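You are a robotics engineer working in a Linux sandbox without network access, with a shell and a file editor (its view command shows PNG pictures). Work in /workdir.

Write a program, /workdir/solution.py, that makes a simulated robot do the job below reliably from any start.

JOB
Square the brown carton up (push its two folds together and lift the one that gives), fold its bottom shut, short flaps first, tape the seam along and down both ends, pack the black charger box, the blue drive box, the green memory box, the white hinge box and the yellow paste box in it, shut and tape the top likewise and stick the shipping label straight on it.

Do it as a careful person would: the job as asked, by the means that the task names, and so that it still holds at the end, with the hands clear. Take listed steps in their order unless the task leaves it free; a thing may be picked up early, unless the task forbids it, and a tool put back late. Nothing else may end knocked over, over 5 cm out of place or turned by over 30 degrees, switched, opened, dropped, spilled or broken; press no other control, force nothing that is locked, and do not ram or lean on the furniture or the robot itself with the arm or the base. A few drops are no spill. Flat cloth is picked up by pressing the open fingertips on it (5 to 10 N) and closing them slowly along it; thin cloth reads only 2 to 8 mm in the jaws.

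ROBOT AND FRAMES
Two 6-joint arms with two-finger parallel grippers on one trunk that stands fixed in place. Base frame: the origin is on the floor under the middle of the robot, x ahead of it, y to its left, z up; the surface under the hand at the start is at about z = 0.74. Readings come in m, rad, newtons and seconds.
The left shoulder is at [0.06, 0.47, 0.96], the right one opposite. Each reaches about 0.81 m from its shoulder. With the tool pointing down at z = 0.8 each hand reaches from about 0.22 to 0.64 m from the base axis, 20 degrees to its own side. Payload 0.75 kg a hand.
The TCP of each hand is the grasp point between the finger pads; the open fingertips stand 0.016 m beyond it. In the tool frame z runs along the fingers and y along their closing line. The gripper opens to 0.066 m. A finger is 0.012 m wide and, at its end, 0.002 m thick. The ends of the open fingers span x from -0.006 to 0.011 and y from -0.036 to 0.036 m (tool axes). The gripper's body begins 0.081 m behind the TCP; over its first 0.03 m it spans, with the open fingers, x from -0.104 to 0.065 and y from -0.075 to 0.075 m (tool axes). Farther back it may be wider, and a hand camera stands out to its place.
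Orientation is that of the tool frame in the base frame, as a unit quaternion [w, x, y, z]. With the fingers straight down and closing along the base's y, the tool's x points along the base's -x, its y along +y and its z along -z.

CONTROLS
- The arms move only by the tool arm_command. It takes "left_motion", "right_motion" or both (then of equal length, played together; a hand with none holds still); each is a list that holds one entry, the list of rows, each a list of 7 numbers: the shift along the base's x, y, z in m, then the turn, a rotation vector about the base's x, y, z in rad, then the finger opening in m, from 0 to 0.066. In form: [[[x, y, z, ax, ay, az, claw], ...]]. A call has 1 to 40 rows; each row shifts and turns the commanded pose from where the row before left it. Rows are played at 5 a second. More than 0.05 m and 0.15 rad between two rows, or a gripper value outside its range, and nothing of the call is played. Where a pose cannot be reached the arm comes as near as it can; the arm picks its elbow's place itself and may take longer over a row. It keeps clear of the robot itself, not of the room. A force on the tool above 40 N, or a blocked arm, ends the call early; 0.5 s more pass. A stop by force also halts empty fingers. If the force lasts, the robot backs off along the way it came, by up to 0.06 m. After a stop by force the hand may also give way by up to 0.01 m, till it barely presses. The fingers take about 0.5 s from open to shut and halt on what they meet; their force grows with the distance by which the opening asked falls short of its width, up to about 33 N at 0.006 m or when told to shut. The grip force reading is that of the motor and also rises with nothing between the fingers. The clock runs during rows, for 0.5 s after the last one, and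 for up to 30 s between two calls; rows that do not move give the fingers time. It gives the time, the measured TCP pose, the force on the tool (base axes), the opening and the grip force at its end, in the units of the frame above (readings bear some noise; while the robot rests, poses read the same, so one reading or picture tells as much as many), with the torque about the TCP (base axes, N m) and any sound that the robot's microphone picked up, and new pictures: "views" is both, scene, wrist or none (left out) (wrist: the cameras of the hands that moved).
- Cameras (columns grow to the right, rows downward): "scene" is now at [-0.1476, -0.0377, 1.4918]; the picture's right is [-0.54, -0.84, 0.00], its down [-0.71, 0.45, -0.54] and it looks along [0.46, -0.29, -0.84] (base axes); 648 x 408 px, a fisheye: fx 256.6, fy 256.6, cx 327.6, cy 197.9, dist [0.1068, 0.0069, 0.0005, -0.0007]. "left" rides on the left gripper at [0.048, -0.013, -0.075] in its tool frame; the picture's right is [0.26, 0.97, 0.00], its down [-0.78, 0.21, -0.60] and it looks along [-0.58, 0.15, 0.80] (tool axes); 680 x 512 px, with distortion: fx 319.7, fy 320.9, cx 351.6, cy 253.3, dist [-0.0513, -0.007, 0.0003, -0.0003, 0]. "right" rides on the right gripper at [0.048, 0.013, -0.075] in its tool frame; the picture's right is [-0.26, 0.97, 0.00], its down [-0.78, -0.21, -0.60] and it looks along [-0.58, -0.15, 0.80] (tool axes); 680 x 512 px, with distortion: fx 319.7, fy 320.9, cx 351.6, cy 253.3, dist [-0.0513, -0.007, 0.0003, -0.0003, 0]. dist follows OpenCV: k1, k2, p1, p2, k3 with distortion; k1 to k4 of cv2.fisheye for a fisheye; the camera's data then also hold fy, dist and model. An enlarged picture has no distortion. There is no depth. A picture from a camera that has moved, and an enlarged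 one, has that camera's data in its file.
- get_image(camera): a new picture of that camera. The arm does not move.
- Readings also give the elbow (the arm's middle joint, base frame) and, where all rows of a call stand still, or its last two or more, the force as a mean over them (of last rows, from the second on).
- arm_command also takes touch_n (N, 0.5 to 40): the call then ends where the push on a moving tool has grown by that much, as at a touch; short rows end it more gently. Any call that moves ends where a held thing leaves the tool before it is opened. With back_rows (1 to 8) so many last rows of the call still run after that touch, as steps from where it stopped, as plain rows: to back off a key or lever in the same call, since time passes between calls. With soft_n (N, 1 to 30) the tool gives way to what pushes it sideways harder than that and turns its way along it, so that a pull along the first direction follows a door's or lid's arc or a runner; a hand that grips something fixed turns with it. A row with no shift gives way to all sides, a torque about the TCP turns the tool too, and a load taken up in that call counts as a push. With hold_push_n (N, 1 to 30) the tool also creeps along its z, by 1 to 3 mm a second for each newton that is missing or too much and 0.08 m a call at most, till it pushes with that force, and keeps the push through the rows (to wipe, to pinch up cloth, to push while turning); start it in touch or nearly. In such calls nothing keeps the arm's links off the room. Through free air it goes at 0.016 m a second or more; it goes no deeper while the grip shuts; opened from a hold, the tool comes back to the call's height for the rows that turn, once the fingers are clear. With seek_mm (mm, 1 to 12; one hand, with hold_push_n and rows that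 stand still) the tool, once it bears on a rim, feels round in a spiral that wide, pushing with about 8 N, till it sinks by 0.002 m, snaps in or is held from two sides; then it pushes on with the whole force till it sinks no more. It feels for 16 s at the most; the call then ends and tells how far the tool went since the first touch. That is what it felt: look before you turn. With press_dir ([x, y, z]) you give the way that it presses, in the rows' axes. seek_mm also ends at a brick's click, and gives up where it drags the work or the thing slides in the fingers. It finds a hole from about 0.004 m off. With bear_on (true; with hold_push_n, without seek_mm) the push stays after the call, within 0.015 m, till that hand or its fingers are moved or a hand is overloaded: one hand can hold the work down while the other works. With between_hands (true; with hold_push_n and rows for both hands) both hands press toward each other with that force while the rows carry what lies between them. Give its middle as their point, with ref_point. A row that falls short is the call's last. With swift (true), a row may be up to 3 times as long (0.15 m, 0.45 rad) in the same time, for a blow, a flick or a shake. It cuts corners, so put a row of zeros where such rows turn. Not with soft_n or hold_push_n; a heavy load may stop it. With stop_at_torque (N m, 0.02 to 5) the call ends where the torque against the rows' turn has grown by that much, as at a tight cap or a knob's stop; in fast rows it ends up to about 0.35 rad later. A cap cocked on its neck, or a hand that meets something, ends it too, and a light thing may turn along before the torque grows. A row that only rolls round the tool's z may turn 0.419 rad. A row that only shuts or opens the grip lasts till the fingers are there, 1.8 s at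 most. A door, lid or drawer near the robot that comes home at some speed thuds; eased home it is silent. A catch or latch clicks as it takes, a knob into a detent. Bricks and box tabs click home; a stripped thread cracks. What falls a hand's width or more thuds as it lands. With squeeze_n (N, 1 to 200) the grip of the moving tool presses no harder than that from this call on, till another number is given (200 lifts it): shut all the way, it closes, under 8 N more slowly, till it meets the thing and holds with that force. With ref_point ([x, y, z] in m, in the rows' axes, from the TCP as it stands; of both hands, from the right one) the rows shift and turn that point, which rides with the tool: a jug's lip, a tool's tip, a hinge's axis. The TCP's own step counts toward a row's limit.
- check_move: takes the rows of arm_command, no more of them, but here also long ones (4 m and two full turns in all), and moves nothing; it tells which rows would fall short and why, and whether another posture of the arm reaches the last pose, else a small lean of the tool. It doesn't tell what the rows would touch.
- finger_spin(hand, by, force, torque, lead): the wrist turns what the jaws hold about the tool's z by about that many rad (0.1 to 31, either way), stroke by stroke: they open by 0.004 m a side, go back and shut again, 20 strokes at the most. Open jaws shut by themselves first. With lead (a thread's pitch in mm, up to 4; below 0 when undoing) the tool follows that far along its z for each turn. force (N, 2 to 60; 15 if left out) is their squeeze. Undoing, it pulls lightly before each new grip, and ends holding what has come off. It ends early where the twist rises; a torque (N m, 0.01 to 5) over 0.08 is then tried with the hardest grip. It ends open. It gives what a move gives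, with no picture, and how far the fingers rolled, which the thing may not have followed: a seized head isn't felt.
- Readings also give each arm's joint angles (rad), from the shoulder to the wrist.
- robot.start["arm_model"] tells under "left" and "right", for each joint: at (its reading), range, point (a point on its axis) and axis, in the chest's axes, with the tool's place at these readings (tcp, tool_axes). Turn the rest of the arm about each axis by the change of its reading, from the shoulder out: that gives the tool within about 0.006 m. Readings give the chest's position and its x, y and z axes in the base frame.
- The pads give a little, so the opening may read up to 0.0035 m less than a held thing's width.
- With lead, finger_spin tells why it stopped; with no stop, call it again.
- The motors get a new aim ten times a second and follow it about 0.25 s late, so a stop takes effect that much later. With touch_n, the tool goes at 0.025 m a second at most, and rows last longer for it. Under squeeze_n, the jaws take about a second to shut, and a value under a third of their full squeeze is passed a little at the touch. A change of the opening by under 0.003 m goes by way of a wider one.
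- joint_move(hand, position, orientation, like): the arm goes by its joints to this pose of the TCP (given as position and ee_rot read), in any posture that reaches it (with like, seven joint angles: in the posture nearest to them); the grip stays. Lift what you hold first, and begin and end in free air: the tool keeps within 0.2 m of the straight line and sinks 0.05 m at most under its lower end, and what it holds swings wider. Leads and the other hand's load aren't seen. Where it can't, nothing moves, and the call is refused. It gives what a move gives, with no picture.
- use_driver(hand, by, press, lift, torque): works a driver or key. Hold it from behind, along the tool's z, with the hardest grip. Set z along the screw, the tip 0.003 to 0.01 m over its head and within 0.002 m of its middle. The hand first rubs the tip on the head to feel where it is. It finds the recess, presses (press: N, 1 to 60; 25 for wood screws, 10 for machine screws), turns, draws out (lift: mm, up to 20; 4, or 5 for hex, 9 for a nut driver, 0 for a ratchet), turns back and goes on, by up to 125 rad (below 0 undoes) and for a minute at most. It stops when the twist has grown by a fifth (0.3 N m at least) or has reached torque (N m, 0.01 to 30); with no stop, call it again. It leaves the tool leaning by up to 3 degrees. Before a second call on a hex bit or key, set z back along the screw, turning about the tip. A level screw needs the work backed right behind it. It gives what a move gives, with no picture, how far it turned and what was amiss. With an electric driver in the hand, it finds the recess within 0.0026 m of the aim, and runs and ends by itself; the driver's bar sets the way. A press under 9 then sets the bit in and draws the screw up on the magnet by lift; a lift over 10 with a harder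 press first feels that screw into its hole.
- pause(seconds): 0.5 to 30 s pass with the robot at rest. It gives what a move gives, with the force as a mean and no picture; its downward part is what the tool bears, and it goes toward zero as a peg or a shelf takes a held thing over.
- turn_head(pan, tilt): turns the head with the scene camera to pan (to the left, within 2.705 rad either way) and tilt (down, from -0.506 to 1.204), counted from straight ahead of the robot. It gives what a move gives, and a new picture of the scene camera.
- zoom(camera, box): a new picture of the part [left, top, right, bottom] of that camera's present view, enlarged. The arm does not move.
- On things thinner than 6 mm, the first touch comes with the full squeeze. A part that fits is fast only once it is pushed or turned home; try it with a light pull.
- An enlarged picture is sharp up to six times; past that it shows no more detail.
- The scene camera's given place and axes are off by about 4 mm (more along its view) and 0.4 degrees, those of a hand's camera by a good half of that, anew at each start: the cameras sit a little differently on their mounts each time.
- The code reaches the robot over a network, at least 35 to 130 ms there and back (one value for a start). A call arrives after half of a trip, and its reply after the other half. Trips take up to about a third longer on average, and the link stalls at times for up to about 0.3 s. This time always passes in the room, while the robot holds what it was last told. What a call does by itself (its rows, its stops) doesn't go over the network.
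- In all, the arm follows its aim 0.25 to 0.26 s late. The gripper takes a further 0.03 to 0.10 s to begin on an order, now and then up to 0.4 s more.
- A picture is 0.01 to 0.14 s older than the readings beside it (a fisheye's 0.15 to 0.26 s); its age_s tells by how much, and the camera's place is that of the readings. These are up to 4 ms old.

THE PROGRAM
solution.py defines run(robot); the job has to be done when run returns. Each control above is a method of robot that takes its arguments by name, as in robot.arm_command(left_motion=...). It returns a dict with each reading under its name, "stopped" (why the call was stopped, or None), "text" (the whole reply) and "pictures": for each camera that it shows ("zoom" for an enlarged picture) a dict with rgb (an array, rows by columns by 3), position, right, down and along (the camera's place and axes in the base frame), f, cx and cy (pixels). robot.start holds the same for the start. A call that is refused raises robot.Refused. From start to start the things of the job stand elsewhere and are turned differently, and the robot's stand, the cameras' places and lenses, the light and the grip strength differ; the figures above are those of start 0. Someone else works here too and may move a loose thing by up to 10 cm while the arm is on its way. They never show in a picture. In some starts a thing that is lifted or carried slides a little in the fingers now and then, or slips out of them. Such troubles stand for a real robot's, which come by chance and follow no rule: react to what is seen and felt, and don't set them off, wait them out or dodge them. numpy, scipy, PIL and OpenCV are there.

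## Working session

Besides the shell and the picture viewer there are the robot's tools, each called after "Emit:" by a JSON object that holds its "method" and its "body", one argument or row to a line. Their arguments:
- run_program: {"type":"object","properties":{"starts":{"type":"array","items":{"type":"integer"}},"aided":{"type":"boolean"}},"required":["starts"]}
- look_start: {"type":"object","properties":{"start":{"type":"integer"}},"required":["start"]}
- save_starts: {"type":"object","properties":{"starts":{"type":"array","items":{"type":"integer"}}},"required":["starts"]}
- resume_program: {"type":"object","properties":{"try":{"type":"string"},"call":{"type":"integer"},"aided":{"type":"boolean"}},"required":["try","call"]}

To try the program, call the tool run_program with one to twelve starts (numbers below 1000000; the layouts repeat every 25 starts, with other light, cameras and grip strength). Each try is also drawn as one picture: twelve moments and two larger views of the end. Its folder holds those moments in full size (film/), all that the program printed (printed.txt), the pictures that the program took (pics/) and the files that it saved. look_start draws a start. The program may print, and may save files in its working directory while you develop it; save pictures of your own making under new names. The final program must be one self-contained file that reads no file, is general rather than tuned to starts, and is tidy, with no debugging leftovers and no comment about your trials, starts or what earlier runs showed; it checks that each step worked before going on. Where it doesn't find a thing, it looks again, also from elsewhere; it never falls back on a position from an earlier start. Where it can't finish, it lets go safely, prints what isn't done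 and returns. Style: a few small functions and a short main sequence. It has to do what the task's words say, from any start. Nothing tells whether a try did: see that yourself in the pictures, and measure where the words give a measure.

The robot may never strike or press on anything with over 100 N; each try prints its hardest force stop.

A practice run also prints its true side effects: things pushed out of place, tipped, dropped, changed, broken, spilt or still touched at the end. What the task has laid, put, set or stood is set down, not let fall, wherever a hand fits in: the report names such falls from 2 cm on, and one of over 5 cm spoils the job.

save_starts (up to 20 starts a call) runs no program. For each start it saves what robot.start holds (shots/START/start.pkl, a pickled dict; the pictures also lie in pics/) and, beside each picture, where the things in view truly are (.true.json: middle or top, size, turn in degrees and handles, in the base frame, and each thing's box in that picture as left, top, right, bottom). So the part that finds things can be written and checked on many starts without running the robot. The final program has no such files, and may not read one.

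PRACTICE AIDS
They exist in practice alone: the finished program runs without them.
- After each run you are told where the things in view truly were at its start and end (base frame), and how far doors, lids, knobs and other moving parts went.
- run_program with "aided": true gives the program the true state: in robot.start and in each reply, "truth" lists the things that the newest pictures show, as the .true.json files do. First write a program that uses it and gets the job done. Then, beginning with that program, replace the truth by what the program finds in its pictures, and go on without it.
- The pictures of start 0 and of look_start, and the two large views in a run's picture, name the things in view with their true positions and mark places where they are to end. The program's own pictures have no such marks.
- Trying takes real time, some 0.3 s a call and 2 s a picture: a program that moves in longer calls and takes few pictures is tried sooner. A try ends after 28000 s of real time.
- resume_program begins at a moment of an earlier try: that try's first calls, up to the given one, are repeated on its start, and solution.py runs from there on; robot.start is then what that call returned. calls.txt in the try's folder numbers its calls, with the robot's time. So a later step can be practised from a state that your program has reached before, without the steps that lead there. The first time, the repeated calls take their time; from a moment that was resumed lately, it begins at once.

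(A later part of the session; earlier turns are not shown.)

```bash
cd /workdir && wc -l src/* && cat src/35_seeing* && cat src/50_finding*
```

```text
   237 src/10_geometry.py
   445 src/20_robot.py
   138 src/30_calibrate.py
   102 src/35_seeing.py
   157 src/40_things.py
   241 src/50_finding.py
   363 src/60_carton.py
   334 src/65_pack.py
   280 src/70_tape.py
   128 src/75_label.py
    83 src/90_main.py
  2508 total


# ---------------------------------------------------------------- seeing

# The least and the greatest tones of each colour.
TINTS = {"brown": ((-1.4, -0.14, -0.14), (0.9, 0.14, 0.2)), "wood": ((-1.4, -0.07, -0.14), (0.9, 0.14, 0.2)),
         "red": ((-1.5, 0.35, -0.7), (1, 3, 0)),
         "blue": ((-1.5, -3, -3), (1, -0.3, -0.52)), "green": ((-1.5, -3, -0.12), (1, -0.35, 3)),
         "yellow": ((-1.2, -0.25, 0.3), (1, 0.12, 4)), "orange": ((-1.2, 0.08, 0.04), (0.8, 0.5, 1.5)),
         "white": ((0.0, -0.33, -0.42), (2, -0.08, -0.14)), "black": ((-5, -0.45, -0.55), (-0.08, -0.1, -0.17))}

Sighting = collections.namedtuple("Sighting", "score share frame")


def tinted(tones, low, high):
    """How surely tones lie between bounds."""
    inside = np.minimum(tones - np.float32(low), np.float32(high) - tones)
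    return np.clip(np.minimum(np.minimum(inside[..., 0], inside[..., 1]), inside[..., 2]) / 0.06 + 0.5, 0, 1)


class Look:
    """What a thing shows: the edges of its solids, each with the colour beside it (None: it only hides others)."""

    def __init__(self, parts, step, wanted=lambda pairs: pairs):
        self.solids = [solid for solid, _ in parts]
        edges = [(wanted(solid.edges(step)), TINTS[tint]) for solid, tint in parts if tint]
        self.edges = np.vstack([pairs for pairs, _ in edges])
        self.bounds = np.float32([bounds for pairs, bounds in edges for _ in pairs])
        self.stride = 0.012 / np.linalg.norm(self.edges[:, 0, :2], axis=1).max()

    def evidence(self, view, frame, frames, width):
        """For frames near the given one, how well each edge point in sight lies within a width of such an edge."""
        eye = place(inverse(frame), view.eye)
        seen = ~np.any([solid.hides(eye, self.edges[:, 0]) for solid in self.solids], axis=0)
        seen = np.flatnonzero(seen)[::1 + len(self.edges) // 200 * (len(frames) > 500)]
        edges, (low, high) = self.edges[seen], self.bounds[seen].swapaxes(0, 1)
        way = np.diff(view.pixels(place(frame, edges)), axis=1)[:, 0] + 1e-9
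        reach = np.maximum(1.2, width * view.focal[0] / np.linalg.norm(edges[:, 0] - eye, axis=1))
        across = unit(way)[:, ::-1] * [1, -1] * reach[:, None]
        pixels = view.pixels(place(frames, edges[:, 0]))
        one, other = view.tones_at(pixels + across), view.tones_at(pixels - across)
        contrast = np.linalg.norm(one - other, axis=-1)
        return np.maximum(tinted(one, low, high), tinted(other, low, high)) * contrast / (contrast + 0.12)

    def score(self, views, frame, frames, width):
        """What cannot be seen counts neither for nor against a frame."""
        return sum(np.nansum(self.evidence(view, frame, frames, width) - 0.2, axis=1) for view in views) / len(self.edges)

    def fit(self, views, frame, spread, leash=0.0, pivot=np.eye(4)):
        """The best frame within about a spread of shifts and turns, in its own axes or those of a pivot on it."""
        chance, spread = np.random.default_rng(0), np.array(spread, float)
        varied = lambda steps: frame @ pivot @ nudged(np.eye(4), steps * spread) @ inverse(pivot)
        middle, cover = np.zeros(6), np.eye(6)
        count = 60 * np.count_nonzero(spread)
        for width in np.geomspace(max(spread[:3].max() / 1.5, 0.0015), 0.0007, 3 + 2 * np.count_nonzero(spread)):
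            steps = chance.multivariate_normal(middle, cover, count) * (spread > 0)
            frames = varied(np.vstack([middle, steps]))
            scores = self.score(views, frames[0], frames[1:], width) - leash * (steps ** 2).sum(1)
            best = steps[np.argsort(-scores)[:count // 8]]
            middle, cover = best.mean(0), 0.3 * cover + np.cov(best.T)
        return self.judge(views, varied(middle))

    def judge(self, views, frame, width=0.0015):
        found = np.hstack([self.evidence(view, frame, frame[None], width)[0] for view in views])
        return Sighting(np.nansum(found - 0.2) / len(self.edges), np.nansum(found) / (np.isfinite(found).sum() + 10), frame)

    def search(self, views, spots, yaws, count=4):
        """Sightings of the likeliest few level frames, well apart, of those at these spots and turns."""
        yaws = np.arange(*yaws, self.stride)
        scores = np.array([self.score(views, level(*spots.mean(0), yaw), pose(spots, turn(yaw * Z)), 0.005) for yaw in yaws])
        for _ in range(count):
            k, best = np.unravel_index(scores.argmax(), scores.shape)
            yield self.settle(views, level(*spots[best], yaws[k]))
            scores[np.ix_(np.abs(yaws - yaws[k]) < 2.5 * self.stride, np.linalg.norm(spots - spots[best], axis=1) < 0.025)] = -1

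    def settle(self, views, frame):
        return self.fit(views, frame, [0.005, 0.005, 0, 0, 0, 0.6 * self.stride])


class BoxLook(Look):
    """A box shows its colour on its top, too; but for the white one, the print takes up part of that."""

    def __init__(self, half, tint):
        super().__init__([(Solid(pose(), half), tint)], 0.01)
        self.top, self.tint = lattice(half * [-0.8, -0.75, 1], half * [0.8, 0.75, 1], (12, 6, 1)), tint

    def judge(self, views, frame, width=0.0015):
        found = np.hstack([tinted(tones_of(view, place(frame, self.top)), *TINTS[self.tint]) for view in views])
        filled = (np.nansum(found) + 8) / (np.isfinite(found).sum() + 8) / (0.88 if self.tint == "white" else 0.6)
        return Sighting(*min(1, filled) ** 2 * np.array(super().judge(views, frame, width)[:2]), frame)


def tones_of(view, points):
    return view.tones_at(view.pixels(points)[None])[0]


def white_balance(rig, views):
    """Learn the tones of the table's wood in each camera."""
    table = lattice([0.25, -0.5, TABLE], [0.65, 0.25, TABLE], (20, 30, 1))
    for name, arm in (("head", None), *zip(HANDS, rig.arms)):
        tones = np.vstack([tones_of(view, table) for view in views if view.arm is arm])
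        rig.balance[name] = np.median(tones[tinted(tones, (3.5, 0.08, 0.15), (5.5, 0.35, 0.5)) > 0.5], axis=0)


# ---------------------------------------------------------------- finding things

def spots_round(middle, reach):
    """Points on a fine grid in a level disc."""
    spots = lattice(middle - [reach, reach, 0], middle + [reach, reach, 0], [int(reach / 0.0035)] * 2 + [1])
    return spots[np.linalg.norm(spots - middle, axis=1) < reach]


def sure(seen):
    return seen.share > 0.3 and seen.score > 0.04


def bare_table(view):
    """Where the panorama shows wood, shiny patches included, and where it shows something else."""
    brown = tinted(view.tones, *TINTS["wood"]) > 0.5
    smooth = np.linalg.norm(np.gradient(view.tones, axis=(0, 1)), axis=(0, 3)) < 0.04
    patches, count = ndimage.label(smooth)
    wood = brown | smooth & (ndimage.mean(brown, patches, np.arange(count + 1)) > 0.6)[patches]
    other = ndimage.binary_opening(~wood & np.isfinite(view.tones[..., 0]), np.ones((7, 7)))
    other = ndimage.binary_fill_holes(np.pad(other, ((0, 1), (0, 0)), constant_values=True))[:-1]
    return wood & ~other, other


def stands_free(view, box, frame):
    """How much bare table shows round a box."""
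    rim = place(frame, lattice(-box.half - [0.012, 0.012, 0], box.half + [0.012, 0.012, 0], (12, 8, 1)))
    bare = tinted(tones_of(view, rim[~Solid(frame, box.half + 0.004).hides(view.eye, rim)]), *TINTS["brown"])
    return np.nansum(bare) / (np.isfinite(bare).sum() + 1)


def scan_for(rig, view, name, thing, tint, mark, middle, reach, yaw):
    """Find a thing in the panorama, at those spots round a middle that have its colour at a mark."""
    spots, wood = spots_round(np.r_[middle[:2], thing.frame[2, 3]], reach), bare_table(view)[0]
    near = lambda found, size: view.sample(spots[None] + mark, cv2.blur(np.float32(found), (int(size / GRAIN),) * 2))[0]
    likely = (near(tinted(view.tones, *TINTS[tint]) > 0.5, 0.06) > 0.08) & (near(wood, 0.12) > 0.15)
    worth = lambda seen: seen.score * (stands_free(view, thing, seen.frame) ** 2 if name in BOXES else 1)
    best = max(thing.look.search([view], spots[likely], (-yaw, yaw), 10 if name in BOXES else 4) if likely.any() else [], key=worth, default=None)
    note("scan", name, best and best.score, best and best.share)
    thing.frame, rig.world[name] = best.frame if best else shifted(thing.frame, middle * [1, 1, 0]), thing
    return bool(best) and sure(best)


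def map_clutter(rig, view):
    """Note the table's edges, the wall on its right, and all on it that is neither bare wood nor a thing of the job.

    What hides the table to its far end is a board that leans back; all else is low."""
    wood, other, grid = (part[::6, ::6] for part in (*bare_table(view), TABLE_GRID))
    right = np.argmax(wood[:45].mean(0) > 0.25)
    front = np.argmax(wood[:, right:90].mean(1) > 0.15)
    other[:front + 2], other[:, :right + 4] = False, False
    other &= ~ndimage.binary_dilation(np.isnan(view.tones[::6, ::6, 0]))
    hiding = other & np.logical_and.accumulate(~wood[::-1])[::-1]
    boards = np.logical_or.accumulate(ndimage.binary_propagation(hiding, np.ones((1, 3)), other))
    rig.zone = np.array([grid[front, right, :2], [0.75, 0.6]])
    slopes = 6 * GRAIN * np.tan(62 * DEG) * ndimage.grey_closing(np.cumsum(boards, 0), (1, 9))
    rig.world["clutter"] = Clutter(np.maximum(0.035 * other, slopes))
    rig.world["wall"] = Solid(pose([0.5, grid[0, right, 1] - 0.61, 1]), [1, 0.5, 1])


def scan(rig):
    """Find the flat carton, and round it all else that the job needs."""
    view, carton = rig.panorama(), Carton(pose(TABLE * Z), lean=FLAT)
    doubtful = [] if scan_for(rig, view, "carton", carton, "brown", 0 * Z, np.array([0.41, -0.15, 0]), 0.24, 0.7) else ["carton"]
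    middle = carton.frame[:3, 3]
    wanted = [("label feeder", new_feeder(), "white", LABEL_SEAT, middle + 0.2 * Y, 0.35, 1.1),
              ("tape gun", Gun(), "red", ROLL + 0.024 * Z, middle - 0.4 * Y, 0.25, 0.9)]
    wanted += [(name, new_box(name), name.split()[0], BOXES[name][2] / 2 * Z, middle, 0.47, np.pi / 2)
               for name in sorted(BOXES, key=lambda name: name.startswith(("black", "white")))]
    for name, thing, *hints in wanted:
        doubtful += [] if scan_for(rig, view, name, thing, *hints) else [name]
        view.hide(thing.corners)
    map_clutter(rig, view)
    behind = rig.world["label feeder"].middle + 0.1 * heading(bearing(rig.world["label feeder"].middle - view.eye))
    for name in doubtful:
        try:
            locate(rig, name)
        except Failed:
            rig.world[name].frame[:2, 3] = behind[:2]
            locate(rig, name)


def screened(rig, view, thing):
    """A picture with those things of the job blanked out that stand nearer to its camera than this one."""
    distance = lambda thing: np.linalg.norm((thing.corners.mean(0) - view.eye)[:2])
    for name in ("carton", "label feeder", "tape gun", *BOXES):
        other = rig.world.get(name, thing)
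        if distance(other) < distance(thing) and view.shows(other.corners, -900).all():
            view.hide(other.corners)
    return view


def plan_lookout(rig, arm, point, swings):
    """The hand's camera looks at a point from a way off."""
    def run(swing, tilt, distance):
        toward = heading(bearing(point - arm.shoulder) + swing * DEG)
        axes = slanted(tilt, toward, np.cross(Z, toward))
        return [pose(point - axes @ place(arm.seat, [0, -0.15 * distance, distance]), axes)]

    return rig.plan(arm, run, OPEN, swing=swings, tilt=(-10, 10, -25, 25), distance=(0.26, 0.32, 0.38))


def glance(rig, plan):
    """A picture from where a plan begins; the arm then goes back."""
    before = plan.arm.plan, plan.arm.opening
    rig.enter(plan)
    view = rig.look(plan.arm)
    rig.travel(plan.arm, *before)
    return view


def outlooks(rig, thing, hands):
    """More and more pictures of a thing: of these hands, of the head and other hands, and then from elsewhere."""
    middle, corners = thing.corners.mean(0), thing.corners
    views = [screened(rig, rig.look(arm), thing) for arm in hands if arm.faces(middle)]
    if views:
        yield views
    views += [screened(rig, rig.look(arm), thing) for arm in rig.arms if arm not in hands and arm.faces(middle)]
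    views += [screened(rig, rig.survey(np.vstack([corners, block(middle, [0.14, 0.14, 0])])), thing)]
    yield views
    for swings, arm in itertools.product(((0, 25, -25), (60, 45), (-60, -45)), rig.arms):
        plan = plan_lookout(rig, arm, middle, swings)
        if sound([plan]) and not len(arm.carried) and not arm.push.any():
            views.append(screened(rig, glance(rig, plan), thing))
            yield views


def sight(views, thing, swing):
    """The best sighting of a thing where it was, or else round about and turned by up to a swing."""
    look, yaw = thing.look, bearing(thing.frame[:3, 0])
    best = look.settle(views, thing.frame)
    if best.share > 0.45:
        return best
    return max(best, *look.search(views, spots_round(thing.frame[:3, 3], 0.13), (yaw - swing, yaw + swing)), key=lambda seen: seen.score)


def sight_box(views, name, box):
    """The best sighting of a box; its shape is changed if it has tipped on to its side or back."""
    best, tipped = sight(views, box, np.pi / 2), new_box(name, on_its_side=box.half[2] < box.half[1])
    tipped.frame = shifted(best.frame if sure(best) else box.frame, (tipped.half[2] - box.half[2]) * Z)
    other = tipped.look.fit(views, tipped.frame, [0.008, 0.012, 0, 0, 0, 0.15]) if sure(best) else sight(views, tipped, np.pi / 2)
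    if other.share > 0.42 and other.score > max(0.1, 1.17 * best.score):
        box.half, box.look, best = tipped.half, tipped.look, other
        note("tipped", name, box.half)
    return best


def locate(rig, name, hands=()):
    """Look for a thing, note where it is, and give the change of its frame."""
    thing = rig.world[name]
    for views in outlooks(rig, thing, hands):
        best = sight_box(views, name, thing) if name in BOXES else sight(views, thing, 0.6)
        witness(rig, name, best, views)
        if sure(best) and (best.share > 0.45 or not all(view.arm for view in views)):
            change, thing.frame = best.frame @ inverse(thing.frame), best.frame
            return change
    raise Failed(f"the {name} is not to be seen")


def lose(rig, arm, name, thing, hold):
    """Note that a thing, which the hand had at this pose in the thing's frame, lies on the table under it."""
    held = arm.pose @ inverse(hold)
    thing.frame = level(*held[:2, 3], thing.frame[2, 3], bearing(held[:3, 0]))
    rig.world[name] = thing
    arm.carry()


def approach(rig, name, plans, close=True):
    """Bring the hands to a thing and look at it again, with their own cameras first if close; fit the plans to where it is."""
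    corners = rig.world[name].corners
    rig.enter(*plans)
    change = locate(rig, name, [plan.arm for plan in plans] * close)
    if np.linalg.norm(place(change, corners) - corners, axis=1).max() > 0.015:
        raise Failed(f"the {name} is no longer where it was")
    return [displaced(plan, change) for plan in plans]


def find_carton(rig, expected, former):
    """Note whether the carton is as expected, or else as it was before."""
    views = [screened(rig, rig.survey(np.vstack([expected.corners, former.corners])), expected)]
    seen = expected.look.settle(views, expected.frame)
    rig.world["carton"] = expected
    witness(rig, "carton", seen, views)
    if seen.share < 0.45:
        sightings = [(sight(views, carton, 0.6), carton) for carton in (expected, former)]
        seen, rig.world["carton"] = max(sightings, key=lambda pair: pair[0].share)
    rig.world["carton"].frame = seen.frame
    if not sure(seen):
        locate(rig, "carton")
    return rig.world["carton"] is expected


def find_lean(rig, carton):
    """Note whether the lying carton stands square, leans or is flat, and where it is."""
    views = [screened(rig, rig.survey(np.vstack([carton.but(lean=lean).corners for lean in (-30, FLAT)])), carton)]

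    def leaning(lean):
        shape = carton.but(lean=lean)
        shape.frame = shape.look.fit(views, carton.frame, [0.005, 0.016, 0, 0, 0, 0.05]).frame
        return sight(views, shape, 0.3), lean

    best = leaning(0)
    if best[0].share < 0.45:
        best = max(best, *map(leaning, (15, 30, 45, 55, 65, 75, FLAT)), key=lambda pair: pair[0].score)
    carton.frame, carton.lean = best[0].frame, best[1]
    witness(rig, "carton", best[0], views)


def find_folds(rig, carton, numbers):
    """By how many degrees the upper flaps of these walls are folded."""
    way, views = 2 - carton.tumbles, [rig.survey(carton.but(flaps=FLAP).corners)]
    long_fold = np.arccos((carton.flaps - CARD) / (FLAP - CARD))

    def share(number, fold):
        flap = carton.flap(number, way, fold * DEG)
        others = [carton.wall(k) for k in range(4)] + [carton.flap(k, way, long_fold) for k in (0, 2) if k != number]
        off_hinge = lambda pairs: pairs[way * place(inverse(flap.frame), pairs[:, 0])[:, 2] > -0.025]
        return Look([(flap, "brown")] + [(other, None) for other in others], 0.008, off_hinge).judge(views, carton.frame, 0.003).share

    folds = [max(range(0, 101, 5), key=functools.partial(share, number)) for number in numbers]
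    note("folds", folds, angles(rig))
    return folds


def find_hold(rig, play):
    """Note how the gun sits in the hand: it can turn on the pads, twist between them by some play, and hardly shift."""
    arm = rig.right
    views = [rig.survey(block(place(arm.pose @ inverse(GUN_HOLD), ROLL), 0.11))]
    views[0].blind = rig.left.shades()
    gun = lambda raised: arm.pose @ pose(0 * Z, turn([0, raised, -play / 2])) @ inverse(GUN_HOLD)
    best = Gun.look.fit(views, gun(play / 4), [0.0015, 0.0007, 0.0015, 0.5 * DEG, play / 2, play], 0.004, GUN_HOLD)
    if not sure(best):
        loose = [Gun.look.fit(views, gun(raised * DEG), [0.006, 0.001, 0.006, DEG, 4 * DEG, 4 * DEG], 0.002, GUN_HOLD)
                 for raised in (0, 12, 24, 34, 42)]
        best = max([best, *filter(sure, loose)], key=lambda seen: seen.score)
    witness(rig, "held gun", best, views)
    if np.linalg.norm(gap(gun(0), best.frame)[3:]) > 16 * DEG:
        raise Failed("the tape gun has turned in the fingers")
    if best.share > 0.22:
        take_hold(arm, inverse(best.frame) @ arm.pose)
```

```bash
cd /workdir && cat src/40_things*
```

```text
# ---------------------------------------------------------------- the things of the job

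CARD, FLAP, AJAR = 0.0035, 0.091, 0.058
LENGTH, BREADTH, DEPTH = 0.24, 0.18, 0.101
BODY = np.array([BREADTH / 2 + CARD, LENGTH / 2 + CARD, DEPTH / 2])
FLAT = 88
BOXES = {"blue drive box": (0.105, 0.052, 0.022), "green memory box": (0.095, 0.042, 0.019),
         "black charger box": (0.1, 0.055, 0.036), "white hinge box": (0.085, 0.05, 0.028),
         "yellow paste box": (0.11, 0.032, 0.022)}
# The label's half size, the feeder's with the label's free end, and where on the feeder the label lies.
LABEL, FEEDER, LABEL_SEAT = np.array([0.06, 0.0455, 0.0003]), np.array([0.071, 0.06, 0.0375]), np.array([-0.011, 0, 0.0375])
# The tape gun as it lies on its side, x from handle to roller: the middles and sizes of its parts.
ROLLER, ROLLER_RADIUS = np.array([0.141, -0.0495, 0.027]), 0.0128
ROLL, ROLL_RADIUS = np.array([0.039, 0.009, 0.027]), 0.054
HANDLE, HANDLE_HALF = np.array([-0.088, -0.016, 0.027]), np.array([0.065, 0.01, 0.016])
GUN_WEIGHT = 4.5
GUN_OUTLINE = np.vstack([ring(middle + side * 0.027 * Z, radius, count) for side in (-1, 1) for middle, radius, count in
                         ((ROLL, ROLL_RADIUS, 12), (ROLLER, ROLLER_RADIUS, 6))]
                        + [lattice(HANDLE - HANDLE_HALF, HANDLE + HANDLE_HALF, (5, 2, 2))])


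def new_box(name, on_its_side=False):
    half = np.array(BOXES[name])[[0, 2, 1] if on_its_side else [0, 1, 2]] / 2
    return Solid(pose((TABLE + half[2]) * Z), half, BoxLook(half, name.split()[0]))


def new_feeder():
    parts = [(Solid(pose(LABEL_SEAT), LABEL), "white"), (Solid(pose([0.016, 0, -0.001]), [0.054, 0.059, 0.036]), "black")]
    return Solid(pose((TABLE + FEEDER[2]) * Z), FEEDER, Look(parts, 0.014))


@dataclasses.dataclass
class Carton:
    """The carton: the frame under its middle (y along it, to the left), how often it has been tumbled, how high its upper
    flaps stand, by how many degrees its end walls lean to the right while it lies, and whether its inside counts as room."""

    frame: np.ndarray
    tumbles: int = 0
    flaps: float = FLAP
    lean: float = 0.0
    short_flaps_in: bool = False
    hollow: bool = False

    def but(self, **changes):
        return dataclasses.replace(self, **changes)

    @property
    def middle(self):
        """The level frame at its middle; the first tumble brings the bottom up, the third the top."""
        return shifted(self.frame, (BODY[0], BODY[2] + FLAP, BODY[0], BODY[2] + CARD)[self.tumbles] * Z)

    @property
    def body(self):
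        """The frame at its middle, with z toward its bottom."""
        return self.middle @ pose(0 * Z, turn((self.tumbles - 1) * np.pi / 2 * Y))

    @property
    def lid(self):
        """The level frame between the hinges of the upper long flaps."""
        return shifted(self.middle, BODY[2] * Z)

    @property
    def ends(self):
        """How far the bottom flaps and the top flaps stand out."""
        return ((FLAP, FLAP), (self.flaps, FLAP), (CARD, FLAP), (CARD, self.flaps))[self.tumbles]

    @property
    def sway(self):
        """How far the leaning end walls take the upper wall from its place, in the body's frame."""
        return BREADTH * (heading(-self.lean * DEG) - X)

    @property
    def solid(self):
        bottom, top = self.ends
        return Solid(self.body @ pose((self.sway + (bottom - top) * Z) / 2), BODY + (self.sway * [1, -1, 1] + (bottom + top) * Z) / 2)

    @property
    def corners(self):
        return self.solid.corners

    @property
    def hinges(self):
        """The middles of the four folds between its walls, in the body's frame."""
        return np.array([[-BREADTH / 2, side * LENGTH / 2, 0] + upper * (BREADTH * X + self.sway)
                         for upper, side in ((0, 1), (0, -1), (1, -1), (1, 1))])

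    @property
    def skin(self):
        """Points all over its walls and standing flaps, in the body's frame."""
        rim = np.linspace(self.hinges, np.roll(self.hinges, -1, 0), 8).reshape(-1, 1, 3)
        return (rim + np.linspace(-BODY[2] - self.ends[1], BODY[2] + self.ends[0], 8)[:, None] * Z).reshape(-1, 3)

    def wall(self, number):
        """A wall in the carton's frame, with its x outward; the odd ones are the end walls."""
        begin, end = self.hinges[[number, (number + 1) % 4]]
        frame = inverse(self.frame) @ self.body @ level(*(begin + end) / 2, bearing(end - begin) - np.pi / 2)
        return Solid(frame @ pose(CARD / 2 * X), [CARD / 2, np.linalg.norm(end - begin) / 2 + CARD / 2, DEPTH / 2 - number % 2 * CARD])

    def flap(self, number, way, fold):
        """A wall's bottom flap (way 1) or top flap (way -1), folded by an angle."""
        wall = self.wall(number)
        hinge = wall.frame @ pose([-CARD / 2, 0, way * wall.half[2]], turn(-way * fold * Y))
        return Solid(hinge @ pose([CARD / 2, 0, way * FLAP / 2]), [CARD / 2, wall.half[1] - 0.006, FLAP / 2])

    @property
    def look(self):
        """Walls and flaps; flaps that stand ajar only hide."""
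        parts = [(self.wall(number), "brown") for number in range(4)]
        for number, (way, out) in itertools.product(range(4), zip((1, -1), self.ends)):
            out = CARD if number % 2 and self.short_flaps_in and way == 2 - self.tumbles else out
            parts.append((self.flap(number, way, np.arccos((out - CARD) / (FLAP - CARD))), None if CARD < out < FLAP else "brown"))
        return Look(parts, 0.022)

    def distance(self, points):
        if self.hollow:
            local = place(inverse(self.lid), points)
            sideways = (np.abs(local[..., :2]) - BODY[:2] + CARD).max(-1)
            return np.hypot(sideways, np.maximum(local[..., 2] - FLAP + 0.025, 0))
        return self.solid.distance(points)


class Gun:
    """The tape gun where it lies."""

    look = Look([(Disc(ROLL + 0.024 * Z, 0.0355), "red"), (Disc(ROLL + 0.024 * Z, ROLL_RADIUS), "orange"),
                 (Disc(ROLLER + 0.027 * Z, 0.0122), "black"), (Solid(pose(HANDLE), HANDLE_HALF - 0.001), "red")], 0.013)
    frame, home, returned = pose(TABLE * Z), pose(), True

    @property
    def at_home(self):
        astray = gap(self.home, self.frame)
        return np.linalg.norm(astray[:3]) < 0.025 and abs(astray[5]) < 22 * DEG

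    @property
    def corners(self):
        return place(self.frame, GUN_OUTLINE)

    def distance(self, points):
        local = place(inverse(self.frame), points)
        rounds = [np.maximum(np.linalg.norm((local - middle)[..., :2], axis=-1) - radius, local[..., 2] - 0.06)
                  for middle, radius in ((ROLL, ROLL_RADIUS), (ROLLER - [0.015, -0.008, 0], 0.03))]
        return np.min(rounds + [Solid(pose(HANDLE), HANDLE_HALF).distance(local)], axis=0)


class Clutter:
    """Whatever else stands on the table, from a map of its heights on every sixth point of the table's grid."""

    def __init__(self, heights):
        self.cell = 6 * GRAIN
        free = heights[..., None] <= np.arange(50) * self.cell
        self.room = (ndimage.distance_transform_edt(free) - 0.5).astype(np.float32) * self.cell

    def distance(self, points):
        cells = np.moveaxis((points - TABLE_GRID[0, 0]) / self.cell, -1, 0)
        return ndimage.map_coordinates(self.room, cells, order=1, mode="nearest")
```

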